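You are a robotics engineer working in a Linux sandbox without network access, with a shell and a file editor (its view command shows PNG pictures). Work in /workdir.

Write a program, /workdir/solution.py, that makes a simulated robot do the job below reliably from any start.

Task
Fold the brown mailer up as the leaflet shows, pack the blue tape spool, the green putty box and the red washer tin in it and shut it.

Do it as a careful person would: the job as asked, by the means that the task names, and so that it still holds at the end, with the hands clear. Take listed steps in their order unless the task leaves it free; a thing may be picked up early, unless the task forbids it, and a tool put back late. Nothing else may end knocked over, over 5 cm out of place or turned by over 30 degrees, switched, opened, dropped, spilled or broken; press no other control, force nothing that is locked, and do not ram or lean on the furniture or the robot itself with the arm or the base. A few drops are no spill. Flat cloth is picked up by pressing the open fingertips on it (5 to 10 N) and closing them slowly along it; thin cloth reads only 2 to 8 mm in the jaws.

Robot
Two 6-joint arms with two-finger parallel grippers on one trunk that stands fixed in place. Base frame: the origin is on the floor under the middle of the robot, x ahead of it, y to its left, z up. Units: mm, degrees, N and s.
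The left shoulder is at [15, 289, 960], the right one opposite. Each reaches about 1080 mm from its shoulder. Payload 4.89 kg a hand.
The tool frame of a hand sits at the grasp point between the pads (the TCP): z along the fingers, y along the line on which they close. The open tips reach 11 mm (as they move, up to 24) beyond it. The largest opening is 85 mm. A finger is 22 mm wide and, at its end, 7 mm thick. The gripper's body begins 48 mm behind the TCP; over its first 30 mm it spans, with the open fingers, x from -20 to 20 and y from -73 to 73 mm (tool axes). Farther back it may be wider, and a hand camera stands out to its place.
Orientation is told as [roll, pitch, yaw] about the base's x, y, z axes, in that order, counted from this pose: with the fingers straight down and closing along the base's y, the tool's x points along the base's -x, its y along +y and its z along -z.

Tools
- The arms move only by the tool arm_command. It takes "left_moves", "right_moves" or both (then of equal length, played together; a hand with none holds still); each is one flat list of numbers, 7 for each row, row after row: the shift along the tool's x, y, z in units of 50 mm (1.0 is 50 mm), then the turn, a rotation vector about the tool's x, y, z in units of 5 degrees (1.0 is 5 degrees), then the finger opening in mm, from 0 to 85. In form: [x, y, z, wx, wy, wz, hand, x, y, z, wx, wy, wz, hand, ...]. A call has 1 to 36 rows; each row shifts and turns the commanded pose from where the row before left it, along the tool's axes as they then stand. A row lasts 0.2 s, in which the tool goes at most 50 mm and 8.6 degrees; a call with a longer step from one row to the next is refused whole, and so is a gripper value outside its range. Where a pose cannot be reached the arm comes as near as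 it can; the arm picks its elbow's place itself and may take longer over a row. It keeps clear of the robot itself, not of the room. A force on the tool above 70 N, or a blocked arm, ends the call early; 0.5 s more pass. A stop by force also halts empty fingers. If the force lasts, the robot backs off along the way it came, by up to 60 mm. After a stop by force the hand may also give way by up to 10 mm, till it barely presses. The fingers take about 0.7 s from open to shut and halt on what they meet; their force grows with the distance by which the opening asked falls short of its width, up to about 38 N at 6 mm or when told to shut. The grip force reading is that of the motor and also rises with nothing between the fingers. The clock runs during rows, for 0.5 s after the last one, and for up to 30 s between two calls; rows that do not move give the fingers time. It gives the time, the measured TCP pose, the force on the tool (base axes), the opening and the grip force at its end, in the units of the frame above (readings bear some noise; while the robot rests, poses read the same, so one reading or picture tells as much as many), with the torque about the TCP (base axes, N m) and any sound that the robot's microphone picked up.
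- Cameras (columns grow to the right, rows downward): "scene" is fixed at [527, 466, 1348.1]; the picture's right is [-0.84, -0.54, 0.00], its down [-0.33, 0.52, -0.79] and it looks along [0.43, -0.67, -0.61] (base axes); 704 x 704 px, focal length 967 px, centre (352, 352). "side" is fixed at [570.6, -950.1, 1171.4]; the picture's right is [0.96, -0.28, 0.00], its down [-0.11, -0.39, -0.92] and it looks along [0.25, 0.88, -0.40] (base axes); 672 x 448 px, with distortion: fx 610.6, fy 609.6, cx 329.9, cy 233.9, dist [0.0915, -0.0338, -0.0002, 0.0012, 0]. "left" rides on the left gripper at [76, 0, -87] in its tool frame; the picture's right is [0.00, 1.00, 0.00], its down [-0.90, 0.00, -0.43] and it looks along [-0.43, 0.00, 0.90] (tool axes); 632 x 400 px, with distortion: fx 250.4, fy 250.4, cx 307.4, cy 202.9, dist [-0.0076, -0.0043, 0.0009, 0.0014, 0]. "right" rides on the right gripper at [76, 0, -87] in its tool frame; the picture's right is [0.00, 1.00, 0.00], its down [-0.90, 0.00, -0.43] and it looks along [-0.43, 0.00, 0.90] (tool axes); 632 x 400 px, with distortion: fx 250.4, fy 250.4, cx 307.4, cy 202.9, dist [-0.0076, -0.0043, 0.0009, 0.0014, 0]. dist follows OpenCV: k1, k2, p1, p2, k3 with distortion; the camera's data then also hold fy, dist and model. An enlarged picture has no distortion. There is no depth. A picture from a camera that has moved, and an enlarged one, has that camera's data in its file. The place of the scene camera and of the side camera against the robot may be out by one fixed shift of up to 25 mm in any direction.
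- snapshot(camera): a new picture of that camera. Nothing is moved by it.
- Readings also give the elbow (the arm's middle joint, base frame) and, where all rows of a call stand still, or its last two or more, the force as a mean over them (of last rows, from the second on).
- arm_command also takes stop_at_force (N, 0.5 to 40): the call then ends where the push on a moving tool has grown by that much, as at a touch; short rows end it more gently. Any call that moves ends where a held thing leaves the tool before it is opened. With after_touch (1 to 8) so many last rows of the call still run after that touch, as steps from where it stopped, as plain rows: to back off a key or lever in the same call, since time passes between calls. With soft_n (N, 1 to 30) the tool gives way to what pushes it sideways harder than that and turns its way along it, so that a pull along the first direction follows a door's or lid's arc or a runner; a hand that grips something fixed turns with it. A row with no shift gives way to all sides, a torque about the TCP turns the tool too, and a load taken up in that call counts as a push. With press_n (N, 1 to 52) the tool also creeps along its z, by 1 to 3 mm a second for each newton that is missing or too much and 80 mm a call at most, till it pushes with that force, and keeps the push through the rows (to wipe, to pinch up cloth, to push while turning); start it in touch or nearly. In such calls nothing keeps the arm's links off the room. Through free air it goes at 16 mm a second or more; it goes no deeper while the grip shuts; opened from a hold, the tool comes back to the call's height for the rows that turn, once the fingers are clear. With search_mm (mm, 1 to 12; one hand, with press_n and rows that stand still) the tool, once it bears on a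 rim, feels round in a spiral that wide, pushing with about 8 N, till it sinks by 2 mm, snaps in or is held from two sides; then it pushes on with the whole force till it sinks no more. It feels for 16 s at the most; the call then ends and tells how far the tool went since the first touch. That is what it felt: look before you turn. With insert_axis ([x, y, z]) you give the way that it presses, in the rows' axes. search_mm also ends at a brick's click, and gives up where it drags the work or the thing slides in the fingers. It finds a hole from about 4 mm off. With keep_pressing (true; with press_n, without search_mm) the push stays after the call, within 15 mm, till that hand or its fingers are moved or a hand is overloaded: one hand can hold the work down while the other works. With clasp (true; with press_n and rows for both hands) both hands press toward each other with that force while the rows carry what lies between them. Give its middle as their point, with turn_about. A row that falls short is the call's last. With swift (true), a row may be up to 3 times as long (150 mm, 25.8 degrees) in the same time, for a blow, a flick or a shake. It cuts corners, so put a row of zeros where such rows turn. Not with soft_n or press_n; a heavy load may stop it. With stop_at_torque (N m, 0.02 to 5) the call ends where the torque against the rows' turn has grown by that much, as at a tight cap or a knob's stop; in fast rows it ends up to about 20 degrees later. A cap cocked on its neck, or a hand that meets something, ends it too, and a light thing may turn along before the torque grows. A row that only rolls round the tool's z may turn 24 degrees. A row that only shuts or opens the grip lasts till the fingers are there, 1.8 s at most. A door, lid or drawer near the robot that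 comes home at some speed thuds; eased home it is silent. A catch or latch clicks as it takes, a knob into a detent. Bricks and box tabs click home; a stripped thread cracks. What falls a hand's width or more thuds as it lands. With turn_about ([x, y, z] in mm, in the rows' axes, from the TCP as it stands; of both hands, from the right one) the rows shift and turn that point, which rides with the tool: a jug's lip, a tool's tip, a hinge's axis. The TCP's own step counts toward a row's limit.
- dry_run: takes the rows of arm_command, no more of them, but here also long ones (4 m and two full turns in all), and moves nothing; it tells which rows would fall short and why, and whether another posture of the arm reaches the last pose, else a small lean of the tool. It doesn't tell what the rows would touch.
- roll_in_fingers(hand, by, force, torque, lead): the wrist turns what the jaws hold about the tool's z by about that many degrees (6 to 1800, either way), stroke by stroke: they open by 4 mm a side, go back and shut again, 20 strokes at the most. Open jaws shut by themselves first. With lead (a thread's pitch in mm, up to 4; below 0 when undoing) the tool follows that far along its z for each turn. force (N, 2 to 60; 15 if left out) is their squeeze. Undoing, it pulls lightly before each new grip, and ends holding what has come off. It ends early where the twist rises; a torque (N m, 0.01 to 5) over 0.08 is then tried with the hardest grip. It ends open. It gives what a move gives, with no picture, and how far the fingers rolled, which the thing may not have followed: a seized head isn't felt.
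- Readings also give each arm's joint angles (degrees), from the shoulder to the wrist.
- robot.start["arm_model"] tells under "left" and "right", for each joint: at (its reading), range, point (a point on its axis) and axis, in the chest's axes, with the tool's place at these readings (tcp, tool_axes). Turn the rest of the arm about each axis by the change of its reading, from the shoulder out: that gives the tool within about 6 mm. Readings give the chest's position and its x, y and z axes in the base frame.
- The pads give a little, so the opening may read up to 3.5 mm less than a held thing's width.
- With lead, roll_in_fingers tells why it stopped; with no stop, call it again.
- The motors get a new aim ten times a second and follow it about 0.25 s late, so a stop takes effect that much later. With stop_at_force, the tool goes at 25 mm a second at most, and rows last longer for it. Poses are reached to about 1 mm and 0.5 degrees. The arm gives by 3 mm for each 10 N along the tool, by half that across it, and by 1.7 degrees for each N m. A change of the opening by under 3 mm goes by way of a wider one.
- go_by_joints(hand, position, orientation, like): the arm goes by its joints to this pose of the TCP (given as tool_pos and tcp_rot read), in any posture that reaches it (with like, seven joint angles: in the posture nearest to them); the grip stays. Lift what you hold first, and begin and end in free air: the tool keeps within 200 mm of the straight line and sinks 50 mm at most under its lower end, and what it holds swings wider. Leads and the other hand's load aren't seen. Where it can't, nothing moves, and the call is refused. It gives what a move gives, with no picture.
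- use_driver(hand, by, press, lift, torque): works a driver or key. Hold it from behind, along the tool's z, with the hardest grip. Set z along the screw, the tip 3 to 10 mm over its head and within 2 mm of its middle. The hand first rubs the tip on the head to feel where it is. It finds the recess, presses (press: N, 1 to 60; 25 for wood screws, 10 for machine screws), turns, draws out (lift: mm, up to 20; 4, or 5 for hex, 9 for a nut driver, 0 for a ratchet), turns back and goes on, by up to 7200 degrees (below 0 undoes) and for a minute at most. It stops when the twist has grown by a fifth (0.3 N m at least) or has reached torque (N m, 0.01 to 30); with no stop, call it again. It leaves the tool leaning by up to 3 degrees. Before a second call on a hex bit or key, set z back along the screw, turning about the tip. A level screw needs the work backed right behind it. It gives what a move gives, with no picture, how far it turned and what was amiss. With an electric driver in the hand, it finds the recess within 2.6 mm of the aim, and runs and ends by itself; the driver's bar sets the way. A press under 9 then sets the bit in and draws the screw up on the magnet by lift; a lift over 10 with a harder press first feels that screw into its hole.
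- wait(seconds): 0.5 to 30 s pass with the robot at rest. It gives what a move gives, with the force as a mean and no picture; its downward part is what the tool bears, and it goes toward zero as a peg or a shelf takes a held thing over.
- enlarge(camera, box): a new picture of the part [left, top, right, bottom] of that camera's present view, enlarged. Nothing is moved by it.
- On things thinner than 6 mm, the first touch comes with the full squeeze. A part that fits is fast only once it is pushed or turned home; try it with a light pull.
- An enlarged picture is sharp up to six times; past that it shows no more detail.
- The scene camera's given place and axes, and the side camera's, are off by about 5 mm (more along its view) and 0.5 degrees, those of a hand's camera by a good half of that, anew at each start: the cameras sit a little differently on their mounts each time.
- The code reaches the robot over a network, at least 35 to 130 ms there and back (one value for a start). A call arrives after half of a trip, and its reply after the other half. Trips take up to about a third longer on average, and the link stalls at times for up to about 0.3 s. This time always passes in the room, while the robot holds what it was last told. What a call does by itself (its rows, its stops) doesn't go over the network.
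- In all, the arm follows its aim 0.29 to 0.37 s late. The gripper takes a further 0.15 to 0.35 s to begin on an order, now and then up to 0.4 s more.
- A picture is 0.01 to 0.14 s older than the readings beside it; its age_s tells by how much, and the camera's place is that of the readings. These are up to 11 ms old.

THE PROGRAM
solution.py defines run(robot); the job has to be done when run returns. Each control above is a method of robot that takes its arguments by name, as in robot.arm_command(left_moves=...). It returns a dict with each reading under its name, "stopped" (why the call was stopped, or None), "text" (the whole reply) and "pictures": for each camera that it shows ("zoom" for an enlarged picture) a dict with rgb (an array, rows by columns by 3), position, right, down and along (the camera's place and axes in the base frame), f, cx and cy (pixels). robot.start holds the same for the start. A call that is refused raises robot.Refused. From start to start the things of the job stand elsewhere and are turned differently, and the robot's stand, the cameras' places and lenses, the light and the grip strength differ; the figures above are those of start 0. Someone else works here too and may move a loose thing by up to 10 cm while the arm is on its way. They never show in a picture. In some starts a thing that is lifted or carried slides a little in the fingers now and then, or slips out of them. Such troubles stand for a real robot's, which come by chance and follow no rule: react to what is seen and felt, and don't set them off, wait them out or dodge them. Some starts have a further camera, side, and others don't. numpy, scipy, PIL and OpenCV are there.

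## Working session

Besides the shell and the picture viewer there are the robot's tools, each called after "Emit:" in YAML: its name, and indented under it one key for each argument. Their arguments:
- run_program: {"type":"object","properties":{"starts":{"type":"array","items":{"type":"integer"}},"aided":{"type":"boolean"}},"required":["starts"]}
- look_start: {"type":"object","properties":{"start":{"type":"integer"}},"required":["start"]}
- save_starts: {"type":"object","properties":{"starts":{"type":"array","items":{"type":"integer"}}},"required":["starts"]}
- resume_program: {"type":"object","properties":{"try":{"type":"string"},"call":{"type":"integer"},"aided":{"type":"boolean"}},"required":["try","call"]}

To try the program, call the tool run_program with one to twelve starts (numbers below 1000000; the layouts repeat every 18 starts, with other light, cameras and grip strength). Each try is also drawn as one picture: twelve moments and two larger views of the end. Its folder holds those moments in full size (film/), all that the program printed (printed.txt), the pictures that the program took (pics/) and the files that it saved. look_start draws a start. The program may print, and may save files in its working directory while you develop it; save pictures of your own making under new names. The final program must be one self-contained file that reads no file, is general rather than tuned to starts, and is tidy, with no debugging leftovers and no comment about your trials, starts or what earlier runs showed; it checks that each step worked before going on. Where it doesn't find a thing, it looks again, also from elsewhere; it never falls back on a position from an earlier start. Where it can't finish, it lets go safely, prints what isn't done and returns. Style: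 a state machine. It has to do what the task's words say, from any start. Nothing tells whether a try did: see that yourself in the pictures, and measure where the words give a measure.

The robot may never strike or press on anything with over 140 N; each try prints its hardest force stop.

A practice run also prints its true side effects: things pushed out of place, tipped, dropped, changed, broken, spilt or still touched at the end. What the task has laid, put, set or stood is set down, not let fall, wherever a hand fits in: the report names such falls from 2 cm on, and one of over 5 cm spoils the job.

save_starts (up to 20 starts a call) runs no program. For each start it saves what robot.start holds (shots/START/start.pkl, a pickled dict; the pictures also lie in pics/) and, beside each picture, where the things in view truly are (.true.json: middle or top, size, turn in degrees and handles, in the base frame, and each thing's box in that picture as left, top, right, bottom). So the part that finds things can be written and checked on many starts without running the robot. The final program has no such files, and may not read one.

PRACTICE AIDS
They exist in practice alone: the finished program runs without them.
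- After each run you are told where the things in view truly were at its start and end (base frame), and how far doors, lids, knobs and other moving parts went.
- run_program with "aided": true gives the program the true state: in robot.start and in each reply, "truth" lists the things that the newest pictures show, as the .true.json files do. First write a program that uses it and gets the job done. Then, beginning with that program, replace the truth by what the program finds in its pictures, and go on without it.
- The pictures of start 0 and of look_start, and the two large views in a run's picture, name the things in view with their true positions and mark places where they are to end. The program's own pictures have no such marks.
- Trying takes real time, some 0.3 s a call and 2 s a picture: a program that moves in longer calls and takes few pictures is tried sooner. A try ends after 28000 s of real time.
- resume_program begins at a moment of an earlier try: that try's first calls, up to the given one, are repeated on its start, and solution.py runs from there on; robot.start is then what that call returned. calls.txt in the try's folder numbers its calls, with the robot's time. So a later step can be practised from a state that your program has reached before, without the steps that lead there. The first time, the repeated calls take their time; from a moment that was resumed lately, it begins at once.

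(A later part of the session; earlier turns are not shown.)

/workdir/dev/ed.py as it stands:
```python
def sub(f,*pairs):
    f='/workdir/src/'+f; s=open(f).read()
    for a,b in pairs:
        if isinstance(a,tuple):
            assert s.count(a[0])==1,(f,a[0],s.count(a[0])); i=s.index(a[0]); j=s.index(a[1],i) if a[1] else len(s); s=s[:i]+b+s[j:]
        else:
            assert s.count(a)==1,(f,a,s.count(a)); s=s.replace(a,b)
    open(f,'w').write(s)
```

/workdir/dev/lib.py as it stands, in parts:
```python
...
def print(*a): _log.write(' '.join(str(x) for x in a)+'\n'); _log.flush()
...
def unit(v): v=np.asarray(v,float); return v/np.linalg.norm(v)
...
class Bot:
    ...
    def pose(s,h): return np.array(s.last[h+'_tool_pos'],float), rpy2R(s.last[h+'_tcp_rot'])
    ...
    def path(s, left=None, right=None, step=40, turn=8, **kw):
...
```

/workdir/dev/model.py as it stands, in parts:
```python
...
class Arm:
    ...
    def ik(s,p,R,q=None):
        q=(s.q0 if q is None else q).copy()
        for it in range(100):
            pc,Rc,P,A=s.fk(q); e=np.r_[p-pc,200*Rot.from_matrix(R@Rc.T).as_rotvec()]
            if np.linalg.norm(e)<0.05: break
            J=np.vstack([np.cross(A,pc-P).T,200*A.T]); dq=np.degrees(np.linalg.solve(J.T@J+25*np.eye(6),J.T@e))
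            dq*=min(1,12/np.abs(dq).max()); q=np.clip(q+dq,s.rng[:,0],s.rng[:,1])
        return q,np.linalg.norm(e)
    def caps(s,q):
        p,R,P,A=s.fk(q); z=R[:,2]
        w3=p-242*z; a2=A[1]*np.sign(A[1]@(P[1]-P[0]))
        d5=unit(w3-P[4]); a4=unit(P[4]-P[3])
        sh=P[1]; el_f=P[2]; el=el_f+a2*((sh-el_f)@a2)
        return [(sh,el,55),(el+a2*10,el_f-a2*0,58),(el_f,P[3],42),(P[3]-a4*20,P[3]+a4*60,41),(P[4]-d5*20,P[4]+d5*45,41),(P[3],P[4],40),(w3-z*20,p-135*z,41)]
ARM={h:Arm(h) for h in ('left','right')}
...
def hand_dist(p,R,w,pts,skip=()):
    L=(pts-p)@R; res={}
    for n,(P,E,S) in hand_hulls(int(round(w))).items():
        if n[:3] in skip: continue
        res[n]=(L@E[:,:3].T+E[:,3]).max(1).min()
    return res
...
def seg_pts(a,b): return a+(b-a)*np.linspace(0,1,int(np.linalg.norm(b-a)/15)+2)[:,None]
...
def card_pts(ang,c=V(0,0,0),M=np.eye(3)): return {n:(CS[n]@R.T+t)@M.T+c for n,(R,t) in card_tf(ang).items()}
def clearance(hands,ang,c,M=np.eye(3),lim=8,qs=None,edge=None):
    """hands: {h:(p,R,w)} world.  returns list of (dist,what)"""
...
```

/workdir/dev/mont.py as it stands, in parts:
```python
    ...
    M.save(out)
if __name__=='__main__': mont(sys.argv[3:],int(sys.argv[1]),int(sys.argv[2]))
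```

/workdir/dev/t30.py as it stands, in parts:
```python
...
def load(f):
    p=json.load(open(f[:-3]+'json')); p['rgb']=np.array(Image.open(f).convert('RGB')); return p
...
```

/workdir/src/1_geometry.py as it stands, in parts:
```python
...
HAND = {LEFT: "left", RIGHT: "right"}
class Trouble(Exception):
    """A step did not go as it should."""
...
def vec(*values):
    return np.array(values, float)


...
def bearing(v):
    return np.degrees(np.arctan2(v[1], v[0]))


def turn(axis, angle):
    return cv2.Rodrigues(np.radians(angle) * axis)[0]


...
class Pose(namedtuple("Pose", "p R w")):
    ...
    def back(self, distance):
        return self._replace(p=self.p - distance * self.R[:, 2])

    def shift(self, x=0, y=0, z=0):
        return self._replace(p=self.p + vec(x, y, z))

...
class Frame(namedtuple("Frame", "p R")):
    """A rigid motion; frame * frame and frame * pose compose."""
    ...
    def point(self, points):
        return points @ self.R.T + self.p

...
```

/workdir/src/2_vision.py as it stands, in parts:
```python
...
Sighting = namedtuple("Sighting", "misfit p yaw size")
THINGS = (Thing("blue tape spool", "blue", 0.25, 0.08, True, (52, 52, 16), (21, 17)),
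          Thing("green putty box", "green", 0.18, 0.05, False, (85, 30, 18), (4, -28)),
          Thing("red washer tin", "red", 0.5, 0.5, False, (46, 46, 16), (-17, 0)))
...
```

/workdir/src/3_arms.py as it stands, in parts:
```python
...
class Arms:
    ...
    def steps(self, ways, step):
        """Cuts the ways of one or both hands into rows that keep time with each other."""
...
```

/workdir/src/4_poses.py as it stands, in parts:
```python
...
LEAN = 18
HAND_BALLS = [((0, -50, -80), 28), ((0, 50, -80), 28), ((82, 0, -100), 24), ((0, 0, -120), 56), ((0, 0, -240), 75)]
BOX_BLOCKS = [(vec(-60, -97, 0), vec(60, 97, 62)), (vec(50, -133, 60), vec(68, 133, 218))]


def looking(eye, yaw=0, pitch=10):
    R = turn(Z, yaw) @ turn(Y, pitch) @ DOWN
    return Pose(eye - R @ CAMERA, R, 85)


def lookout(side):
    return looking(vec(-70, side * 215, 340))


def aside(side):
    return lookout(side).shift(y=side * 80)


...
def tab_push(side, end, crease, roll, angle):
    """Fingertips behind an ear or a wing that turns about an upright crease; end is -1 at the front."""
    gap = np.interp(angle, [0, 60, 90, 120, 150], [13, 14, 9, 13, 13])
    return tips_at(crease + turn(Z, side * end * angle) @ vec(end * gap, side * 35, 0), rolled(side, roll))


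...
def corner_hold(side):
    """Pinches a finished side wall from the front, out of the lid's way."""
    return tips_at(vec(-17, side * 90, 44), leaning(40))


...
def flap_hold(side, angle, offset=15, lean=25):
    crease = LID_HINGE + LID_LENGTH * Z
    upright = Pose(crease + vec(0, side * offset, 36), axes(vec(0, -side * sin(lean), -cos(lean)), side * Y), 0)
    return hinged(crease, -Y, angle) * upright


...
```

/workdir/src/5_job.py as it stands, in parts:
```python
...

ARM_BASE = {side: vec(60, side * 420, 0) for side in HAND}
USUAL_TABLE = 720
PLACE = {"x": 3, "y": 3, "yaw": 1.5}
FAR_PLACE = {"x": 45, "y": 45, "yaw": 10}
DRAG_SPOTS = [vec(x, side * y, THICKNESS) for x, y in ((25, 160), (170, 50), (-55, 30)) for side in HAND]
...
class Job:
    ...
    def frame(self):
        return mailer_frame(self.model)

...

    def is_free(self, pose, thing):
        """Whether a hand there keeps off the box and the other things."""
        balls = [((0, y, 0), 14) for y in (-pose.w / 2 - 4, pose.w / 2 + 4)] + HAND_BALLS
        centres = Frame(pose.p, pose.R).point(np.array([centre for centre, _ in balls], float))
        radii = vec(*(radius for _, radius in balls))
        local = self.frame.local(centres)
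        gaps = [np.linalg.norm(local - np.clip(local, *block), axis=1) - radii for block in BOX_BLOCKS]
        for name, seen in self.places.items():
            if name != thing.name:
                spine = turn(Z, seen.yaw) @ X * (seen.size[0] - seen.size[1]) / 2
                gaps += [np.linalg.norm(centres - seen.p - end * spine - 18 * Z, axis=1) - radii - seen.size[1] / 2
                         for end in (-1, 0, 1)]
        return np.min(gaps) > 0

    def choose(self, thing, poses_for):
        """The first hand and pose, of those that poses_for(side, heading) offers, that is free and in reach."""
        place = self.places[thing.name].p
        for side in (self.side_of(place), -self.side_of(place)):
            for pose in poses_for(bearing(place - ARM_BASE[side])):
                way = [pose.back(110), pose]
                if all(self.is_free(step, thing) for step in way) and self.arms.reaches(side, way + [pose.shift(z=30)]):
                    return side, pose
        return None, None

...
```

```bash
cd /workdir; cat src/2_vision.py; cat dev/harness.py; cat dev/build.py
```

```text
# ---------------------------------------------------------------- vision

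class View:
    """A picture of a hand camera, with its colours measured against the bare table's."""

    def __init__(self, picture, side, model, white=None):
        self.side = side
        self.position = np.array(picture["position"], float)
        self.axes = np.array([picture[axis] for axis in ("right", "down", "along")], float).T
        self.focal = vec(picture["f"], picture.get("fy", picture["f"]))
        self.centre = vec(picture["cx"], picture["cy"]) - 0.5
        self.dist = np.array(picture.get("dist", np.zeros(5)), float)
        rgb = cv2.GaussianBlur(picture["rgb"].astype(np.float32), (0, 0), 0.7) + 6
        self.light = rgb.max(axis=2)
        self.white = self.table_colour(np.log(rgb), model) if white is None else white
        red, green, blue = np.moveaxis(np.log(rgb) - self.white, 2, 0)
        self.warmth = (red - blue) / 0.44
        self.brown = np.clip(self.warmth, 0, 1) * (red - green < 0.55)
        self.vote = (2 * self.brown - 1) * (self.light > 60)
        self.tint = {"red": red - np.maximum(green, blue),
                     "green": green - np.maximum(red, blue),
                     "blue": blue - np.maximum(red, green)}

    def table_colour(self, logs, model):
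        """The commonest of the cool colours in the middle of the work top."""
        spots = ground_grid((660, 1000), (-400, 250), 6, model["table"])
        colours = np.stack([self.sample(logs[..., i], self.project(spots, model)) for i in range(3)], -1)
        colours = colours[colours.max(axis=-1) > np.log(70)]
        warmth = colours[:, 0] - colours[:, 2]
        return np.median(colours[abs(warmth - np.percentile(warmth, 25)) < 0.06], axis=0)

    def frame(self, model):
        error = vec(*(model["mount", self.side, i] for i in range(6)))
        return Frame(self.position, self.axes) * Frame(error[:3], turn(error[3:], 1))

    def project(self, points, model):
        local = self.frame(model).local(points)
        x, y = np.moveaxis(np.clip(local[..., :2] / np.maximum(local[..., 2:], 1), -1.8, 1.8), -1, 0)
        k1, k2, p1, p2, k3 = self.dist
        r = x * x + y * y
        gain = 1 + r * (k1 + r * (k2 + r * k3))
        bent = [x * gain + 2 * p1 * x * y + p2 * (r + 2 * x * x),
                y * gain + 2 * p2 * x * y + p1 * (r + 2 * y * y)]
        return np.stack(bent, -1) * self.focal + self.centre

    def ground(self, pixel, height, model):
        """Roughly where the ray through a pixel comes down to a height."""
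        frame = self.frame(model)
        ray = frame.R @ vec(*(pixel - self.centre) / self.focal, 1)
        return frame.p + ray * (height - frame.p[2]) / min(ray[2], -1e-3)

    @staticmethod
    def sample(image, pixels):
        return map_coordinates(image, [pixels[..., 1], pixels[..., 0]], order=1)

    def silhouette(self, pixels):
        mask = np.zeros(self.light.shape, np.uint8)
        for panel in np.split(pixels, PANEL_ENDS, axis=1):
            cv2.fillConvexPoly(mask, cv2.convexHull(np.int32(panel.reshape(-1, 2) * 16)), 1, shift=4)
        return mask

    def edge_matches(self, model, reach):
        """For the points on the mailer's silhouette: face, index, normal, and where the brown really ends."""
        points, directions = mailer_outline(model)
        pixels = self.project(points, model)
        mask = self.silhouette(pixels).astype(np.float32)
        normals = (self.project(points[0] + directions, model) - pixels[0]) @ vec((0, 1), (-1, 0))
        normals /= np.linalg.norm(normals, axis=1, keepdims=True) + 1e-9
        normals *= np.where(self.sample(mask, pixels.mean(axis=0) + 3 * normals) < 0.5, 1, -1)[:, None]
        face = np.argmax((pixels * normals).sum(axis=2), axis=0)
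        start = pixels[face, np.arange(len(face))]
        steps = np.arange(-reach - 2, reach + 2.1, 0.5)
        probes = start[:, None] + steps[:, None] * normals[:, None]
        seen = (self.sample(self.light, probes) > 1).all(axis=1)
        clean = ((self.sample(mask, probes) > 0.5) == (steps < 0))[:, abs(steps) > 1.2].all(axis=1)
        index = np.flatnonzero(seen & clean)
        brown = self.sample(self.brown, probes[index])
        last = np.clip(np.argmax(np.cumsum(brown - 0.5, axis=1), axis=1), 4, len(steps) - 6)
        window = probes[index[:, None], last[:, None] + np.arange(-4, 6)]
        warmth, light = self.sample(self.warmth, window), self.sample(self.light, window)
        inside, outside = warmth[:, :2].mean(axis=1), warmth[:, -2:].mean(axis=1)
        good = (inside > 0.7) & (inside < 1.8) & (outside < 0.4) & (light[:, -1] > 0.45 * light[:, 0])
        share = np.clip((warmth - outside[:, None]) / np.maximum(inside - outside, 0.1)[:, None], 0, 1)
        found = window[:, 0] + (0.5 * share.sum(axis=1) - 0.25)[:, None] * normals[index]
        return face[index][good], index[good], normals[index][good], found[good], len(index)


def ground_grid(x_range, y_range, spacing, height):
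    x, y = np.meshgrid(np.arange(*x_range, spacing), np.arange(*y_range, spacing))
    return np.stack([x, y, np.full(x.shape, height)], -1).astype(float)


def search_blank(views, model, spacing=5):
    """The best place and turn for the flat blank anywhere in the views."""
    grid = ground_grid((300, 1300), (-800, 600), spacing, model["table"] + THICKNESS)
    votes = np.mean([view.sample(view.vote, view.project(grid, model)) for view in views], axis=0)
    half = 310 // spacing
    results = []
    for yaw in range(-180, 180, 5):
        shape = np.zeros((2 * half + 1, 2 * half + 1), np.float32)
        for panel in PANELS.values():
            corners = np.array(panel.corners) @ turn(Z, yaw)[:2, :2].T / spacing + half
            cv2.fillPoly(shape, [np.int32(corners * 16)], 1, shift=4)
        template = 2 * shape - cv2.dilate(shape, np.ones((11, 11)))
        scores = cv2.filter2D(votes.astype(np.float32), -1, template, borderType=cv2.BORDER_CONSTANT)
        _, score, _, (column, row) = cv2.minMaxLoc(scores)
        results.append((score, yaw, *grid[row, column, :2]))
    _, yaw, x, y = max(results)
    return {**model, "x": x, "y": y, "yaw": yaw}


def rough_fit(views, model, spread):
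    """Varies one value after the other so that the silhouette covers the most brown."""
    def score(trial):
        points = mailer_outline(trial)[0]
        covered = sum((view.vote * view.silhouette(view.project(points, trial))).sum() for view in views)
        return covered - 20 * sum(((trial[key] - model[key]) / spread[key]) ** 2 for key in spread)

    best = model
    for width in (2, 1, 0.5):
        for key in spread:
            trials = [{**best, key: best[key] + k * width * spread[key]} for k in np.linspace(-1, 1, 7)]
            best = max(trials, key=score)
    return best


def fine_fit(views, prior, model, spread):
    """Draws the silhouette onto the edges of the brown; gives the model and the share of edge that agrees."""
    keys = list(spread)
    sigma = vec(*spread.values())
    for reach in (8, 6, 4, 3, 3):
        matches = [view.edge_matches(model, reach) for view in views]

        def misses(trial):
            points = mailer_outline(trial)[0]
            return np.concatenate([((found - view.project(points[face, index], trial)) * normals).sum(axis=1)
                                   for view, (face, index, normals, found, _) in zip(views, matches)])

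        miss = misses(model)
        slopes = np.array([(miss - misses({**model, key: model[key] + 0.05})) / 0.05 for key in keys]).T * sigma
        gone = vec(*(model[key] - prior[key] for key in keys)) / sigma
        step = np.zeros(len(keys))
        for _ in range(6):
            weighted = slopes.T / (1 + ((miss - slopes @ step) / (reach / 4)) ** 2) ** 2 / 4
            step = np.linalg.solve(weighted @ slopes + np.eye(len(keys)), weighted @ miss - gone)
        model = {**model, **{key: model[key] + change for key, change in zip(keys, step * sigma)}}
    return model, np.sum(abs(miss - slopes @ step) < 1.5) / max(sum(match[-1] for match in matches), 50)


def fit_mailer(views, model, spread):
    return fine_fit(views, model, rough_fit(views, model, spread), spread)


Thing = namedtuple("Thing", "name colour tint tint_on_card pale_rim size slot")
Sighting = namedtuple("Sighting", "misfit p yaw size")

THINGS = (Thing("blue tape spool", "blue", 0.25, 0.08, True, (52, 52, 16), (21, 17)),
          Thing("green putty box", "green", 0.18, 0.05, False, (85, 30, 18), (4, -28)),
          Thing("red washer tin", "red", 0.5, 0.5, False, (46, 46, 16), (-17, 0)))
BOX_CELLS = ground_grid((-50, 52), (-84, 85), 1, 19)
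KEPT_CLEAR = (BOX_CELLS[..., 0] < -45) | (abs(BOX_CELLS[..., 1]) > 79)
RING = np.array([(cos(a), sin(a)) for a in range(0, 360, 15)])


def resting_shapes(thing):
    """The ways a thing can show: how unusual that is, its size as it lies, and points that span its colour."""
    length, width, height = thing.size
    if length == width:
        flat = np.array([(*rim * width / 2, z) for z in (-height / 2, height / 2) for rim in RING])
    else:
        flat = np.array([(x, y, z) for z in (-height, height) for x in (-length, length) for y in (-width, width)]) / 2
    shapes = [(0, thing.size, flat), (0.3, (length, height, width), flat[:, [0, 2, 1]])]
    if thing.pale_rim:
        shapes.append((0, thing.size, flat[flat[:, 2] > 0]))
    return shapes


def sightings(view, thing, model):
    """Patches of the thing's colour that have its size and shape, the best first."""
    mask = np.uint8((view.tint[thing.colour] > thing.tint) & (view.light > 30))
    mask = cv2.morphologyEx(mask, cv2.MORPH_CLOSE, np.ones((3, 3)))
    found = []
    for contour in cv2.findContours(mask, cv2.RETR_EXTERNAL, cv2.CHAIN_APPROX_NONE)[0]:
        pixels = contour[:, 0].astype(float)
        guess = view.ground(pixels.mean(axis=0), model["table"] + 10, model)
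        scale = np.linalg.norm(guess - view.position) / view.focal[0]
        if not (30 < np.ptp(pixels, axis=0).max() * scale < 140 and scale < 3):
            continue
        extent = (pixels @ RING.T).max(axis=0) + 0.3
        for oddness, size, shape in resting_shapes(thing):
            def misses(values):
                place = Frame(vec(*values[:2], model["table"] + size[2] / 2), turn(Z, values[2]))
                miss = (view.project(place.point(shape), model) @ RING.T).max(axis=0) - extent
                return (miss - np.clip(miss.mean(), -0.8, 0.8)) * scale

            best = min((least_squares(misses, [*guess[:2], yaw], max_nfev=15) for yaw in (5, 65, 125)),
                       key=lambda result: result.cost)
            misfit = np.sqrt(np.mean(best.fun ** 2)) / (1.5 + scale) + oddness
            if misfit < 1:
                found.append(Sighting(misfit, vec(*best.x[:2], model["table"]), best.x[2], size))
    return sorted(found, key=lambda sighting: sighting.misfit)


def contents(view, model):
    """For each thing that shows in the open box, which of the box's cells it covers."""
    pixels = view.project(mailer_frame(model).point(BOX_CELLS), model)
    found = {}
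    for thing in THINGS:
        mask = np.uint8(view.sample(view.tint[thing.colour], pixels) > thing.tint_on_card)
        mask = cv2.morphologyEx(mask, cv2.MORPH_OPEN, np.ones((3, 3)))
        if mask.sum() > 150:
            found[thing.name] = cv2.fillConvexPoly(mask, cv2.convexHull(cv2.findNonZero(mask)), 1) > 0
    return found


def union(masks):
    return np.any([np.zeros_like(KEPT_CLEAR), *masks.values()], axis=0)


def footprint(size, x, y, margin=2):
    """The box's cells that a thing would cover at a spot."""
    along, across, _ = np.moveaxis(abs(BOX_CELLS - (x, y, 0)), 2, 0)
    if size[0] == size[1]:
        return np.hypot(along, across) < size[0] / 2 + margin
    return (along < size[0] / 2 + margin) & (across < size[1] / 2 + margin)




# ================= development harness
import pickle, base64, traceback, time
_log = open('log.txt', 'a')
def log(*a): _log.write(' '.join(str(x) for x in a) + '\n'); _log.flush()
np.set_printoptions(precision=1, suppress=True, linewidth=200)
def short(k): return k if isinstance(k, str) else ('l' if k[1] > 0 else 'r') + ''.join(w[0] for w in k[0].split())
class Proxy:
    def __init__(s, r, n): s.r = r; s.Refused = r.Refused; s.start = r.start; s.n = n; s.T = {}; s.t = 0; s.take(r.start)
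    def take(s, o):
        s.t = o.get('t', s.t)
        if 'truth' in o: s.now = {t['name'].replace('brown mailer ', ''): t for t in o['truth']}; s.T.update(s.now)
    def __getattr__(s, name):
        def call(**kw):
            o = getattr(s.r, name)(**kw); s.n += 1; s.take(o)
            if name in ('arm_command', 'wait'):
                extra = [l for l in o['text'].split('\n') if 'heard' in l or 'short by' in l] + ([o['stopped'][:70]] if o['stopped'] else [])
                hs = [h for h in HAND.values() if h + '_moves' in kw] or list(HAND.values())
                log('  .', s.n, *[f"{h[0]}{np.int32(np.round(o[h + '_tool_pos'])).tolist()} F{np.int32(np.round(o[h + '_ft_force'])).tolist()} w{o[h + '_width']}{' g%.0f' % o[h + '_grasp_force'] if o[h + '_grasp_force'] > 8 else ''}".replace(', ', ',') for h in hs], s.brief(), *(['!'] + extra if extra else []))
            return o
        return call
    def brief(s):
        if 'brown mailer' not in s.T: return ''
        m = s.T['brown mailer']
        return 'T %d,%d,%d y%d t%d ' % (*m['centre'], wrap(m['yaw'] + 90), m['tilt']) + ' '.join(''.join(w[0] for w in n.split()) + '%.0f' % t['now'] for n, t in sorted(s.T.items()) if abs(t.get('now', 0)) >= 3 and not (n[:4] in ('left', 'righ') and abs(t['now'] - 90) < 4))
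_fit = fit_mailer
def fit_mailer(views, model, spread):
    m, q = _fit(views, model, spread); R = JOB.robot; e = ''
    if 'brown mailer' in R.T:
        t = R.T['brown mailer']; e = 'err ' + str(vec(m['x'] - t['centre'][0], m['y'] - t['centre'][1], wrap(m['yaw'] - t['yaw'] - 90)))
    log(' fit', R.n, ''.join(HAND[v.side][0] for v in views), 'q%.2f' % q, ' '.join('%s=%.1f' % (short(k), m[k]) for k in spread), e)
    pickle.dump((model, spread, m, JOB.white, len(views), R.T), open('fit_%03d.pkl' % R.n, 'wb'))
    return m, q
_sight = sightings
def sightings(view, thing, model):
    f = _sight(view, thing, model); R = JOB.robot; t = R.T.get(thing.name)
    if f: log(' see', R.n, HAND[view.side][0], thing.colour, *['%.2f %s %.0f%s' % (x.misfit, x.p[:2], x.yaw, '' if x.size == thing.size else ' ODD') for x in f], *(['true', t['centre'], t['yaw'], t['tilt']] if t else []))
    return f
def wrap_state(name):
    f = getattr(Job, name)
    def g(self):
        R = self.robot
        log('==', name, 'call', R.n, 't', R.t, R.brief())
        d = {k: v for k, v in self.__dict__.items() if k not in ('robot', 'arms')}
        d['places'] = {k: tuple(v) for k, v in d['places'].items()}; d['waiting'] = [t.name for t in d.get('waiting',[])]
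        d['trail'] = [tuple(p) for p in d['trail']]; pickle.dump((name, R.n, d, {k: tuple(v) for k, v in self.arms.aim.items()}, self.arms.clicks), open('state_%03d.pkl' % R.n, 'wb'))
        if name in ('pack', 'done') and R.T: log(' items', *[(t.colour, np.int32(np.round(self.frame.local(vec(*R.T[t.name]['centre'])))).tolist(), R.T[t.name]['tilt']) for t in THINGS if t.name in R.T])
        if name == STOP: raise SystemExit
        try: return f(self)
        except Trouble as e:
            log('TROUBLE', name, e)
            if HALT: raise SystemExit
            raise
    setattr(Job, name, g)
for _n in STATES: 
    if hasattr(Job, _n): wrap_state(_n)
_init = Job.__init__; _run = run
def _job_init(self, robot):
    global JOB
    _init(self, robot); JOB = self
    if RESUME:
        name, n, d, aim, clicks = RESUME; self.__dict__.update(d); self.arms.aim = {k: Pose(*v) for k, v in aim.items()}; self.arms.clicks = clicks
        self.places = {k: Sighting(*v) for k, v in d['places'].items()}
        self.waiting = [t for t in THINGS if t.name in d.get('waiting', [])]; self.trail = [Pose(*p) for p in d.get('trail', [])]
        self.survey = lambda: (self.__dict__.pop('survey'), START or name)[1]
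Job.__init__ = _job_init
def run(robot):
    try: _run(Proxy(robot, RESUME[1] if RESUME else 0))
    except SystemExit: pass
    except Exception: log(traceback.format_exc())
    log('== end', JOB.robot.n, JOB.robot.t, JOB.robot.brief(), 'edge', JOB.edge, 'table', JOB.model['table'], 'mounts', vec(*(JOB.model['mount', s, i] for s in HAND for i in range(6))))
"""build.py [final] [stop=STATE] [resume=runs/x/state_NNN.pkl] [start=STATE] [halt=0] [extra=file]"""
import sys,glob,base64,re
a=dict(x.split('=') if '=' in x else (x,1) for x in sys.argv[1:])
src=''.join(open(f).read() for f in sorted(glob.glob('/workdir/src/*.py')))
if 'final' not in a:
    states=sorted(set(re.findall(r'def (\w+)\(self\):',src))&set(re.findall(r'"(\w+)"',src)))
    states=[s for s in states if s not in('frame','width')]
    r='pickle.loads(base64.b64decode(%r))'%base64.b64encode(open(glob.glob(a['resume'])[0],'rb').read()) if 'resume' in a else 'None'
    if 'extra' in a: src+='\n'+open(a['extra']).read()
    src+='\nimport pickle, base64\nSTATES=%r\nSTOP=%r\nSTART=%r\nHALT=%s\nRESUME=%s\n'%(states,a.get('stop'),a.get('start'),a.get('halt','1'),r)+open('/workdir/dev/harness.py').read()
compile(src,'solution.py','exec'); open('/workdir/solution.py','w').write(src)
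```

```bash
cd /workdir; sed -n 60,140p dev/model.py; cat dev/t30.py | head -70; python3 - <<'E'
import json,glob
for s in range(18):
    T={}
    for f in glob.glob(f'shots/{s}/pics/*.true.json'):
        j=json.load(open(f))
        for t in (j if isinstance(j,list) else j.get('things',j.get('truth',[]))):
            T[t['name']]=t
    print(s,[(n.split()[0],[int(x) for x in T[n]['centre'][:2]]) for n in ('blue tape spool','green putty box','red washer tin') if n in T], [ (n,[int(x) for x in t['centre'][:2]]) for n,t in T.items() if 'mailer' not in n and n not in ('blue tape spool','green putty box','red washer tin')][:3])
E
```

```text
    out['cam']=np.array([(x,yy,z) for x,z in ((65,-94),(86,-84),(99,-108),(78,-118)) for yy in (-13,13)],float)
    out['stalk']=np.array([(x,yy,z) for x,z in ((38,-128),(38,-117),(70,-104),(74,-113)) for yy in (-5,5)],float)
    return out
from scipy.spatial import ConvexHull
from functools import lru_cache
@lru_cache(None)
def hand_hulls(w):
    out={}
    for n,P in hand_parts(w).items():
        Hh=ConvexHull(P); E=np.unique(np.round(Hh.equations,5),axis=0); pts=[P]
        for sx in Hh.simplices:
            for i,j in ((0,1),(1,2),(0,2)):
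                a,b=P[sx[i]],P[sx[j]]; k=int(np.linalg.norm(a-b)/8)
                if k: pts.append(a+(b-a)*np.linspace(0,1,k+2)[1:-1,None])
        out[n]=(P,E,np.unique(np.round(np.vstack(pts),1),axis=0))
    return out
def hand_dist(p,R,w,pts,skip=()):
    L=(pts-p)@R; res={}
    for n,(P,E,S) in hand_hulls(int(round(w))).items():
        if n[:3] in skip: continue
        res[n]=(L@E[:,:3].T+E[:,3]).max(1).min()
    return res
def hand_pts(p,R,w): return np.vstack([S for P,E,S in hand_hulls(int(round(w))).values()])@R.T+p
def seg_pts(a,b): return a+(b-a)*np.linspace(0,1,int(np.linalg.norm(b-a)/15)+2)[:,None]
# card: name: parent, pivot (u,v), axis, outline
def mir(P,su=1,sv=1): return [(su*u,sv*v) for u,v in P]
EAR=[(57.5,90),(109.5,90),(108.5,116),(94,140),(60,140),(57.5,137)]
WING=[(114,82.4),(115,92),(125,108),(140,122),(158,131),(194,131),(210,82.4)]
CARD={'base':(None,None,None,[(-54,-93.4),(54,-93.4),(54,93.4),(-54,93.4)]),
 'fw':('base',(-54,0),(0,1,0),[(-54,-90),(-54,90),(-111.5,90),(-111.5,-90)]),
 'bw':('base',(54,0),(0,-1,0),[(54,-90),(54,90),(111.3,90),(111.3,-90)]),
 'l':('bw',(111.3,0),(0,-1,0),[(111.3,-82.4),(111.3,82.4),(216.3,82.4),(216.3,-82.4)]),
 'tf':('l',(216.3,0),(0,-1,0),[(216.3,-77.5),(216.3,77.5),(250,77.5),(262,72),(268,60),(268,-60),(262,-72),(250,-77.5)])}
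for s,n in ((1,'l'),(-1,'r')):
    ax=(s,0,0)
    CARD[n+'fe']=('fw',(0,s*90),ax,mir(EAR,-1,s)); CARD[n+'be']=('bw',(0,s*90),ax,mir(EAR,1,s))
    CARD[n+'ow']=('base',(0,s*93.4),ax,mir([(-55,93.4),(55,93.4),(55,151.4),(-55,151.4)],1,s))
    CARD[n+'wt']=(n+'ow',(0,s*151.4),ax,mir([(-51.3,151.4),(51.3,151.4),(51.3,158.3),(-51.3,158.3)],1,s))
    CARD[n+'iw']=(n+'wt',(0,s*158.3),ax,mir([(-51.3,158.3),(51.3,158.3),(48,214),(37,217),(-37,217),(-48,214)],1,s))
    CARD[n+'lw']=('l',(0,s*82.4),ax,mir(WING,1,s))
def card_tf(ang):
    T={}
    for n,(par,pv,ax,P) in CARD.items():
        if par is None: T[n]=(np.eye(3),V(0,0,1.5)); continue
        R,t=T[par]; Q=axr(ax,ang.get(n,0)); c=V(*pv,0); T[n]=(R@Q,t+R@(c-Q@c))
    return T
def _samples(P):
    P=np.array(P,float); pts=[seg for i in range(len(P)) for seg in P[i]+(P[(i+1)%len(P)]-P[i])*np.linspace(0,1,int(np.linalg.norm(P[(i+1)%len(P)]-P[i])/3)+2)[:-1,None]]
    for u in np.arange(P[:,0].min(),P[:,0].max(),6):
        for v in np.arange(P[:,1].min(),P[:,1].max(),6):
            if cv2.pointPolygonTest(P.astype(np.float32),(float(u),float(v)),False)>0: pts.append((u,v))
    return np.c_[np.array(pts),np.zeros(len(pts))]
CS={n:_samples(c[3]) for n,c in CARD.items()}
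def card_pts(ang,c=V(0,0,0),M=np.eye(3)): return {n:(CS[n]@R.T+t)@M.T+c for n,(R,t) in card_tf(ang).items()}
def clearance(hands,ang,c,M=np.eye(3),lim=8,qs=None,edge=None):
    """hands: {h:(p,R,w)} world.  returns list of (dist,what)"""
    out=[]; C=card_pts(ang,c,M); caps={}; qs={} if qs is None else qs
    for h,(p,R,w) in hands.items():
        q,e=ARM[h].ik(p,R,qs.get(h)); qs[h]=q; caps[h]=ARM[h].caps(q)
        if e>1: out.append((-e,h[0]+' REACH '+str(np.round(q))))
        for n,P in C.items():
            d=hand_dist(p,R,w,P); k=min(d,key=d.get)
            if d[k]-1.5<lim: out.append((d[k]-1.5,f'{h[0]}.{k}/{n}'))
            dd=min(np.linalg.norm(P[::5,None]-seg_pts(a,b),axis=2).min()-r for a,b,r in caps[h][2:])
            if dd<lim+10: out.append((dd,f'{h[0]}.arm/{n}'))
        for n,(P,E,S) in hand_hulls(int(round(w))).items():
            W=S@R.T+p
            if edge is not None: W=W[W[:,0]>edge]
            if len(W) and W[:,2].min()-720<lim and n[:3]!='pad': out.append((W[:,2].min()-720,f'{h[0]}.{n}/table'))
        for a,b,r in caps[h]:
            W=seg_pts(a,b); W=W[W[:,0]+r>(edge or 0)]
            if len(W) and W[:,2].min()-r-720<lim+10: out.append((W[:,2].min()-r-720,f'{h[0]}.arm/table'))
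    if len(hands)==2:
        l,r=hands['left'],hands['right']
        d=hand_dist(*l,hand_pts(*r)); k=min(d,key=d.get); dm=d[k]; wh='hand/hand '+k
        for h,o in (('left',r),('right',l)):
            for a,b,rr in caps[h]:
                x=min(hand_dist(*o,seg_pts(a,b)).values())-rr
                if x<dm: dm,wh=x,h[0]+'.arm/hand'
        for a,b,ra in caps['left']:
            for a2,b2,rb in caps['right']:
import sys,glob,json,numpy as np
sys.path.insert(0,'/workdir')
from PIL import Image
import solution as S
def load(f):
    p=json.load(open(f[:-3]+'json')); p['rgb']=np.array(Image.open(f).convert('RGB')); return p
cases=[]
for d in sorted(glob.glob('runs/061_start*'))+['runs/060_start100','runs/060_start109','runs/059_start109']:
    cases.append((d[5:],sorted(glob.glob(d+'/pics/*_left.png'))[-1],sorted(glob.glob(d+'/pics/*_right.png'))[-1]))
cases.append(('208 first','runs/061_start208/pics/334_left.png','runs/061_start208/pics/335_right.png'))
for n,fl,fr in cases:
    L,R=load(fl),load(fr); a,b=np.array(L['position']),np.array(R['position'])
    m=S.flat_model(720); yaw=S.bearing(a-b)-90; c=(a+b)/2+S.turn(S.Z,yaw)@S.vec(70,0,0)
    m.update({k:90 for k in S.PANELS if not isinstance(k,str)},x=c[0],y=c[1],yaw=yaw,front=86,back=87,flap=88)
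    V=[S.View(L,1,m),S.View(R,-1,m)]; out=[]
    for prior in (80,90):
        f,q=S.fit_mailer(V,{**m,'lid':prior},{**S.PLACE,'front':.7,'back':.7,'lid':15}); out.append('%.1f q%.2f'%(f['lid'],q))
    print(n,out)
prev=None
for f in sorted(glob.glob('runs/061_start205/pics/*_left.json')):
    p=np.int32(json.load(open(f))['position']); print(f[-13:-10],p[:2],end='; ')
0 [('blue', [920, 23]), ('green', [873, -464]), ('red', [1035, 33])] [('yellow screen', [787, 305])]
1 [('blue', [997, -26]), ('green', [947, -469]), ('red', [876, 116])] [('yellow screen', [787, 305])]
2 [('blue', [881, 124]), ('green', [912, -446]), ('red', [869, -60])] [('yellow screen', [853, 305]), ('screen board', [795, 305]), ('red nozzle', [680, 416])]
3 [('blue', [941, 37]), ('green', [966, -466]), ('red', [1007, -96])] []
4 [('blue', [995, 132]), ('green', [914, -307]), ('red', [815, 152])] [('yellow screen', [845, 405])]
5 [('blue', [835, 240]), ('green', [862, -365]), ('red', [960, 193])] [('yellow screen', [845, 405]), ('red nozzle', [730, 516]), ('screen board', [845, 405])]
6 [('blue', [871, 153]), ('green', [812, -443]), ('red', [951, 4])] [('yellow screen', [737, 305])]
7 [('blue', [861, 174]), ('green', [844, -326]), ('red', [917, 66])] []
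8 [('blue', [885, 96]), ('green', [876, -330]), ('red', [900, 181])] []
9 [('blue', [1005, 178]), ('green', [885, -359]), ('red', [933, 7])] []
10 [('blue', [913, 82]), ('green', [876, -390]), ('red', [888, 268])] []
11 [('blue', [941, 178]), ('green', [895, -365]), ('red', [926, 70])] []
12 [('blue', [723, 144]), ('green', [1037, -410]), ('red', [880, 64])] [('yellow screen', [795, 355])]
13 [('blue', [762, 104]), ('green', [1044, -368]), ('red', [981, 3])] []
14 [('blue', [777, 155]), ('green', [847, -405]), ('red', [927, 38])] []
15 [('blue', [725, 163]), ('green', [976, -334]), ('red', [1024, 134])] [('yellow screen', [903, 405]), ('screen board', [845, 405]), ('red nozzle', [730, 516])]
16 [('blue', [899, 216]), ('green', [960, -400]), ('red', [1042, 50])] [('yellow screen', [837, 355])]
17 [('blue', [915, -11]), ('green', [893, -398]), ('red', [794, 152])] []
```

```bash
cd /workdir; cat > dev/t31.py <<'E'
"""offline: arm clearance against the standing lid while things are fetched"""
import sys,numpy as np
sys.path[:0]=['/workdir','/workdir/dev']
import importlib
S=importlib.import_module(sys.argv[1] if len(sys.argv)>1 else 'solution')
import model as M
from multiprocessing import Pool
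ANG=dict(fw=86,bw=88,**{s+n:90 for s in 'lr' for n in ('fe','be','ow','wt','iw')})
class FakeArms(S.Arms):
    def __init__(s,job):
        s.job=job; s.aim={side:job.frame*S.lookout(side) for side in S.HAND}; s.q={side:None for side in S.HAND}; s.worst=(99,''); s.n=0
    def settle(s,side): pass
    def measured(s,side): return s.aim[side]
    def width(s,side): return s.job.size[1]
    def reaches(s,side,poses):
        q=s.q[side]
        for p in poses:
            q,e=M.ARM[S.HAND[side]].ik(p.p,p.R,q)
            if e>1 or q[2]<MINELB: return False
        return True
    def move(s,ways,step=40,touch=None,exact=True):
        C=M.card_pts(ANG,s.job.frame.p,s.job.frame.R); P=np.vstack([C[k][::4] for k in ('l','tf','llw','rlw','bw','low','row')])
        for poses in s.steps(ways,30):
            for side,p in poses.items():
                A=M.ARM[S.HAND[side]]; q,e=A.ik(p.p,p.R,s.q[side]); s.q[side]=q; s.aim[side]=p
                if e>3 and exact: raise S.Trouble('reach')
                if s.job.state in ('shift_box',): continue
                d=min(np.linalg.norm(P[:,None]-M.seg_pts(a,b),axis=2).min()-r for a,b,r in A.caps(q)[2:])
                s.worst=min(s.worst,(d,'a'))
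                if p.p[2]<1000: s.worst=min(s.worst,(min(M.hand_dist(p.p,p.R,p.w,P).values()),'h'))
        return False
MINELB=3
class Sim(S.Job):
    def __init__(s,p,thing,yaw,bx):
        real=S.Arms; S.Arms=lambda r:None; super().__init__(None); S.Arms=real
        s.model.update(x=bx,y=-165); s.edge=bx-120; s.arms=FakeArms(s); s.size=thing.size; s.thing=thing
        s.places[thing.name]=S.Sighting(0,S.vec(*p,720),yaw,thing.size); s.waiting=[thing]
    def view(s,side): return None
    def find(s,thing):
        s.keep=s.places[thing.name]; return super().find(thing)
    def note_things(s,v): s.places[s.thing.name]=s.keep
    def inspect(s,*a,**k): s.move({side:[S.lookout(side)] for side in a})
    def press(s,poses,force,above=60,below=15):
        s.arms.move({side:[p.shift(z=above),p] for side,p in poses.items()})
    def check_pinch(s,side): pass
    def pack(s): return 'pick'
def one(a):
    p,ti,yaw,bx=a; j=Sim(p,S.THINGS[ti],yaw,bx); S.sightings=lambda v,t,m:[j.places[t.name]]
    j.state='pick'; n=0; sh=0
    try:
        while j.state!='put_in':
            n+=j.state=='pick'; sh+=j.state=='shift_box'
            if n>7: return 'loop'
            j.state=getattr(j,j.state)()
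    except S.Trouble as e: return ('NONE' if 'the ' in str(e) else 'reach')+str(n)
    d,w=j.arms.worst
    return 'LR'[j.carrier<0]+str(n)+'s'*sh+('%s%d'%(w,d) if d<5 else '')
if __name__=='__main__':
    ti,yaw,bx=(int(x) for x in sys.argv[2:5]); ys=list(range(240,-561,-50)); xs=list(range(1080,690,-40))
    cells=[((x,y),ti,yaw,bx) for x in xs for y in ys if not (x<bx+100 and abs(y+165)<140)]
    with Pool() as P: R=dict(zip([c[0] for c in cells],P.map(one,cells,1)))
    print('    ',*['%6d'%y for y in ys])
    for x in xs: print('%4d'%x,*['%6s'%R.get((x,y),'#') for y in ys])
E
nproc; export OMP_NUM_THREADS=1 OPENBLAS_NUM_THREADS=1; time python3 dev/t31.py solution 2 0 690
```

```text
2
        240    190    140     90     40    -10    -60   -110   -160   -210   -260   -310   -360   -410   -460   -510   -560
1080     L2     L2     L2  NONE1  NONE1  NONE1  NONE1  NONE1 R2a-34 R2a-29     R2     R2     R2     R2     R2     R2     R2
1040     L1     L2     L2     L2     L2 R2a-37 R2a-36 R2a-36 R2a-19  R2a-2     R1     R1     R1     R1     R1     R1     R1
1000     L1     L1     L1     L1     L2     L2     L2     R1     R1     R1     R1     R1     R1     R1     R1     R1     R1
 960     L1     L1     L1     L1     L1     L1 R1a-16 R1a-19 R1a-21 R1a-20   R1a2     R1     R1     R1     R1     R1     R1
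 920     L1     L1     L1     L1     L1     L1     L1 R1a-25 R1a-25  R1a-3     R1     R1     R1     R1     R1     R1     R1
 880     L1     L1     L1     L1     L1     L1     L1     L1  R1a-3     R1 R1a-13     R1     R1     R1     R1     R1     R1
 840     L1     L1     L1     L1     L1     L1     L1   L1h3   R1h1     R1     R1     R1     R1     R1     R1     R1     R1
 800     L1     L1     L1     L1     L1     L1     L1  NONE1  NONE1  NONE1  NONE1     R1     R1     R1     R1     R1     R1
 760     L1     L1     L1     L1     L1   L1h1      #      #      #      #      #   R2h4     R1     R1     R1     R1     R1
 720     L1     L1     L1     L1     L1     L1      #      #      #      #      #  R1h-5     R1     R1     R1     R1     R1
real	0m22.531s
user	0m41.896s
sys	0m1.925s
```

```bash
cd /workdir; cat > /tmp/e.py <<'E'
from ed import sub
sub('4_poses.py',
('''HAND_BALLS = [((0, -50, -80), 28), ((0, 50, -80), 28), ((82, 0, -100), 24), ((0, 0, -120), 56), ((0, 0, -240), 75)]
''','''ARM_BASE = {side: vec(60, side * 420, 0) for side in HAND}
SHOULDER_HEIGHT, UPPER_ARM, FOREARM = 960, 425, 392
HAND_BALLS = [((0, -50, -80), 28), ((0, 50, -80), 28), ((82, 0, -100), 24), ((0, 0, -120), 56), ((0, 0, -240), 75)]
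'''),
('''def looking(eye, yaw=0, pitch=10):''','''def arm_balls(side, pose):
    """Centres and radii of balls that hold the hand, the wrist and the forearm; the pose is in the base frame."""
    balls = [((0, y, 0), 14) for y in (-pose.w / 2 - 4, pose.w / 2 + 4)] + HAND_BALLS
    hand = Frame(pose.p, pose.R).point(np.array([centre for centre, _ in balls], float))
    shoulder = ARM_BASE[side] + SHOULDER_HEIGHT * Z
    ray = hand[-1] - shoulder
    across = turn(Z, bearing(ray) + side * np.degrees(np.arcsin(134 / np.hypot(*ray[:2])))) @ Y
    knuckle = hand[-1] - 100 * unit(np.cross(pose.R[:, 2], across))
    wrist = knuckle + side * 127 * across
    span = min(np.linalg.norm(wrist - shoulder), UPPER_ARM + FOREARM - 1)
    rise = np.degrees(np.arccos((UPPER_ARM ** 2 + span ** 2 - FOREARM ** 2) / (2 * UPPER_ARM * span)))
    elbow = shoulder + UPPER_ARM * turn(across, -rise) @ unit(wrist - shoulder)
    links = np.r_[np.linspace(knuckle, wrist + side * 20 * across, 6), np.linspace(wrist, elbow, 14)]
    return np.r_[hand, links], np.r_[[radius for _, radius in balls], [52] * len(links)]


def looking(eye, yaw=0, pitch=10):'''))
sub('5_job.py',
('''ARM_BASE = {side: vec(60, side * 420, 0) for side in HAND}
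''',''),
('''    def is_free(self, pose, thing):
        """Whether a hand there keeps off the box and the other things."""
        balls = [((0, y, 0), 14) for y in (-pose.w / 2 - 4, pose.w / 2 + 4)] + HAND_BALLS
        centres = Frame(pose.p, pose.R).point(np.array([centre for centre, _ in balls], float))
        radii = vec(*(radius for _, radius in balls))
''','''    def is_free(self, side, pose, thing):
        """Whether an arm with its hand there keeps off the box and the other things."""
        centres, radii = arm_balls(side, pose)
'''),
('''                if all(self.is_free(step, thing) for step in way) and self.arms.reaches(side, way + [pose.shift(z=30)]):
''','''                free = all(self.is_free(side, step, thing) for step in way)
                if free and self.arms.reaches(side, way + [pose.shift(z=30)]):
'''))
E
cd dev; PYTHONPATH=.:$PYTHONPATH python3 /tmp/e.py; cd ..; cat src/*.py > dev/cand.py; export OMP_NUM_THREADS=1 OPENBLAS_NUM_THREADS=1; python3 dev/t31.py cand 2 0 690;  python3 dev/t31.py cand 1 60 690; grep -h "^== end" runs/0[56]*/log.txt | grep -o "edge [0-9]*" | sort | uniq -c
```

```text
        240    190    140     90     40    -10    -60   -110   -160   -210   -260   -310   -360   -410   -460   -510   -560
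1080     L2     L2     L2  NONE1  NONE1  NONE1  NONE1  NONE1  NONE1     R2     R2     R2     R2     R2     R2     R2     R2
1040     L1     L2     L2     L2     L2  NONE1  NONE1   R2a3     R2  R2a-2     R1     R1     R1     R1     R1     R1     R1
1000     L1     L1     L1     L1     L2     L2     L2   R2a0     R1     R1     R1     R1     R1     R1     R1     R1     R1
 960     L1     L1     L1     L1     L1     L1     L2     R1   R1a0     R1   R1a4     R1     R1     R1     R1     R1     R1
 920     L1     L1     L1     L1     L1     L1     L1     R1     R1     R1     R1     R1     R1     R1     R1     R1     R1
 880     L1     L1     L1     L1     L1     L1     L1     R1     R1     R1     R1     R1     R1     R1     R1     R1     R1
 840     L1     L1     L1     L1     L1     L1     L1   L2h4  NONE1  NONE1     R1     R1     R1     R1     R1     R1     R1
 800     L1     L1     L1     L1     L1     L1     L1  NONE1  NONE1  NONE1  NONE1     R1     R1     R1     R1     R1     R1
 760     L1     L1     L1     L1     L1   L1h1      #      #      #      #      #   R2h4     R1     R1     R1     R1     R1
 720     L1     L1     L1     L1     L1     L1      #      #      #      #      #  R1h-5     R1     R1     R1     R1     R1
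        240    190    140     90     40    -10    -60   -110   -160   -210   -260   -310   -360   -410   -460   -510   -560
1080     L2     L2     L2  NONE1  NONE1  NONE1  NONE1  NONE1  NONE1     R2     R2     R2     R2     R2     R2     R2     R2
1040     L2     L2     L2     L2     L2  NONE1  NONE1   R2a4     R2  R2a-2     R2     R2     R2     R2     R2     R2     R2
1000     L2     L2     L2     L2     L2     L2     L2   R2a0     R1     R1     R1     R1     R1     R1     R1     R1     R1
 960     L1     L1     L2     L2     L2     L2     L2     R1     R1     R1     R1     R1     R1     R1     R1     R1     R1
 920     L1     L1     L1     L1     L2     L2     L2     L2   L2h2     R2     R2     R1     R1     R1     R1     R1     R1
 880     L1     L1     L1     L1     L1     L2     L2     L2  NONE1     R2     R2     R1     R1     R1     R1     R1     R1
 840     L1     L1     L1     L1     L1     L1     L2   L2h4  NONE1  NONE1  NONE1     R2     R1     R1     R1     R1     R1
 800     L1     L1     L1     L1     L1     L1     L2  NONE1  NONE1  NONE1  NONE1     R2     R1     R1     R1     R1     R1
 760     L1     L1     L1     L1     L1     L1      #      #      #      #      #   R2h3     R1     R1     R1     R1     R1
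 720     L1     L1     L1     L1     L1     L1      #      #      #      #      #   R1h4     R1     R1     R1     R1     R1
      3 edge 519
      2 edge 520
     11 edge 569
     14 edge 570
      5 edge 619
     31 edge 620
      3 edge 670
```

```bash
cd /workdir; sed -n 140,160p dev/model.py; cat > dev/t32.py <<'E'
import sys,numpy as np
sys.path[:0]=['/workdir','/workdir/dev']
import cand as S, model as M
ANG=dict(fw=86,bw=88,**{s+n:90 for s in 'lr' for n in ('fe','be','ow','wt','iw')})
for bx in (690,750):
  F=S.Frame(S.vec(bx,-165,720),np.eye(3))
  for flap in (0,30,55):
    for side in (1,-1):
        qs={}; W={}
        for a in (0,45,90,120,153):
            p=F*S.tab_push(side,1,S.vec(56,side*82.4,118),45,a); h=F*S.flap_hold(-side,flap)
            o=M.clearance({S.HAND[side]:tuple(p),S.HAND[-side]:(h.p,h.R,3)},{**ANG,'bw':90,'tf':flap,S.HAND[side][0]+'lw':a},F.p,qs=qs,lim=5)
            for d,w in (o if isinstance(o,list) else []): W[w]=min(W.get(w,99),d)
            if not isinstance(o,list): print(a,o)
        h=F*S.flap_hold(-side,flap).back(110); print('back',M.ARM[S.HAND[-side]].ik(h.p,h.R))
        print(bx,flap,side,{k:round(v) for k,v in W.items() if 'pad' not in k})
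for y in (-165,-50,60):
    for bx in (690,750):
        F=S.Frame(S.vec(bx,y,720),np.eye(3))
        for p in (S.corner_hold(1),S.corner_hold(1).back(70),S.lookout(1),S.aside(1)):
            h=F*p; print(y,bx,'%.1f'%M.ARM['left'].ik(h.p,h.R)[1],end='; ')
        print()
E
python3 dev/t32.py; python3 - <<'E'
import json,glob
for s in range(18):
    T={}
    for f in glob.glob(f'/workdir/shots/{s}/pics/*.true.json'):
        j=json.load(open(f))
        for t in (j if isinstance(j,list) else j.get('things',j.get('truth',[]))):
            T[t['name']]=t
    if s in (2,5,15): print(s,[(n,[int(x) for x in t['centre']],t.get('size'),t.get('yaw')) for n,t in T.items() if 'mailer' not in n and n not in ('blue tape spool','green putty box','red washer tin')])
E
```

```text
            for a2,b2,rb in caps['right']:
                x=np.linalg.norm(seg_pts(a,b)[:,None]-seg_pts(a2,b2),axis=2).min()-ra-rb
                if x<dm: dm,wh=x,'arm/arm'
        if dm<lim+30: out.append((dm,wh))
    return sorted(out)
def fmt(o): return ' '.join(f'{w}:{d:.0f}' for d,w in o)
def draw(hands,ang,c,M=np.eye(3),views=((0,0),(90,0),(0,90),(-40,30)),S=1.0,size=400,qs=None):
    ims=[]; polys=[]
    for n,(R,t) in card_tf(ang).items(): polys.append(((np.c_[np.array(CARD[n][3]),np.zeros(len(CARD[n][3]))]@R.T+t)@M.T+c,(90,150,200),0))
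    for h,(p,R,w) in hands.items():
        col=(200,120,80) if h=='left' else (90,170,90)
        for n,P in hand_parts(w).items(): polys.append((P@R.T+p,col,0))
        q,e=ARM[h].ik(p,R,(qs or {}).get(h))
        for a,b,r in ARM[h].caps(q)[2:]: polys.append((np.array([a,b]),col,r))
    for az,el in views:
        d=rz(az)@ry(el)@V(1,0,0); r=rz(az)@V(0,-1,0); u=np.cross(r,d); im=np.full((size,size,3),255,np.uint8)
        pr=lambda P:np.int32(np.c_[(P-c-V(0,0,90))@r*S+size/2,-(P-c-V(0,0,90))@u*S+size/2])
        for P,col,rad in sorted(polys,key=lambda x:-(x[0]@d).mean()):
            o=im.copy(); Q=pr(P)
            if rad: cv2.line(o,tuple(Q[0]),tuple(Q[1]),col,int(2*rad*S)); im=cv2.addWeighted(o,.35,im,.65,0)
            else:
back (array([ -3.6,  27.8,  76. , 102.2,  65.1, -94. ]), np.float64(0.00628250420882173))
690 0 1 {}
back (array([ 22. ,  45.8,  49.2, 104.9,  66.9, -66. ]), np.float64(0.0007750405714727249))
690 0 -1 {}
back (array([ -4.9,  12.7, 113.3, 153.9,  62.6, -94.7]), np.float64(0.012135598046920493))
690 30 1 {'l.cpl-/tf': -6}
back (array([ 27.9,  31.8,  87.2, 156.4,  80.7, -65.7]), np.float64(0.04281658864685946))
690 30 -1 {'r.cpl+/tf': -6}
back (array([ -6.3,  20.4, 133.2, 206.6,  59.9, -94.2]), np.float64(3.213202033913482e-05))
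690 55 1 {'l.cpl-/tf': -7}
back (array([ 33.4,  36.9, 102.6, 198.1,  93.2, -71.6]), np.float64(0.016822838435185106))
690 55 -1 {'r.cpl+/tf': -7}
back (array([ -3.3,  36.4,  62.5,  97.3,  65. , -93.6]), np.float64(0.01657939412226343))
750 0 1 {}
back (array([ 20.4,  57.1,  28.3,  94.6,  66.7, -67.6]), np.float64(0.0016592234508034038))
750 0 -1 {}
back (array([ -4.3,  19.8, 103.5, 151.5,  62.9, -94.2]), np.float64(0.01143338059157069))
750 30 1 {'l.cpl-/tf': -6}
back (array([ 25.6,  37.6,  77.4, 152. ,  79.3, -67.6]), np.float64(0.0004853016070245406))
750 30 -1 {'r.cpl+/tf': -6}
back (array([ -5.4,  25.5, 123.5, 202.4,  60.6, -93.6]), np.float64(1.6738849073488582e-05))
750 55 1 {'l.cpl-/tf': -7}
back (array([ 30.3,  40.9,  94.5, 194.1,  90.6, -73.2]), np.float64(0.018562429028398282))
750 55 -1 {'r.cpl+/tf': -7}
-165 690 0.0; -165 690 0.0; -165 690 0.0; -165 690 0.0; 
-165 750 0.0; -165 750 0.0; -165 750 0.0; -165 750 0.0; 
-50 690 0.0; -50 690 0.0; -50 690 0.0; -50 690 0.0; 
-50 750 0.0; -50 750 0.0; -50 750 0.0; -50 750 0.0; 
60 690 0.0; 60 690 0.0; 60 690 0.0; 60 690 0.0; 
60 750 0.0; 60 750 0.0; 60 750 0.0; 60 750 0.0; 
2 [('yellow screen', [853, 305, 741], [16.0, 16.0, 26.0], -90.0), ('screen board', [795, 305, 729], [44.0, 170.0, 18.0], -90.0), ('red nozzle', [680, 416, 731], [25.0, 25.0, 23.0], -90.0), ('flush cap', [755, 400, 733], [33.0, 33.0, 27.0], -90.0)]
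5 [('yellow screen', [845, 405, 741], [16.0, 16.0, 26.0], -90.0), ('red nozzle', [730, 516, 731], [25.0, 25.0, 23.0], -90.0), ('screen board', [845, 405, 729], [44.0, 170.0, 18.0], -90.0)]
15 [('yellow screen', [903, 405, 741], [16.0, 16.0, 26.0], -90.0), ('screen board', [845, 405, 729], [44.0, 170.0, 18.0], -90.0), ('red nozzle', [730, 516, 731], [25.0, 25.0, 23.0], -90.0), ('flush cap', [805, 500, 733], [33.0, 33.0, 27.0], -90.0)]
```

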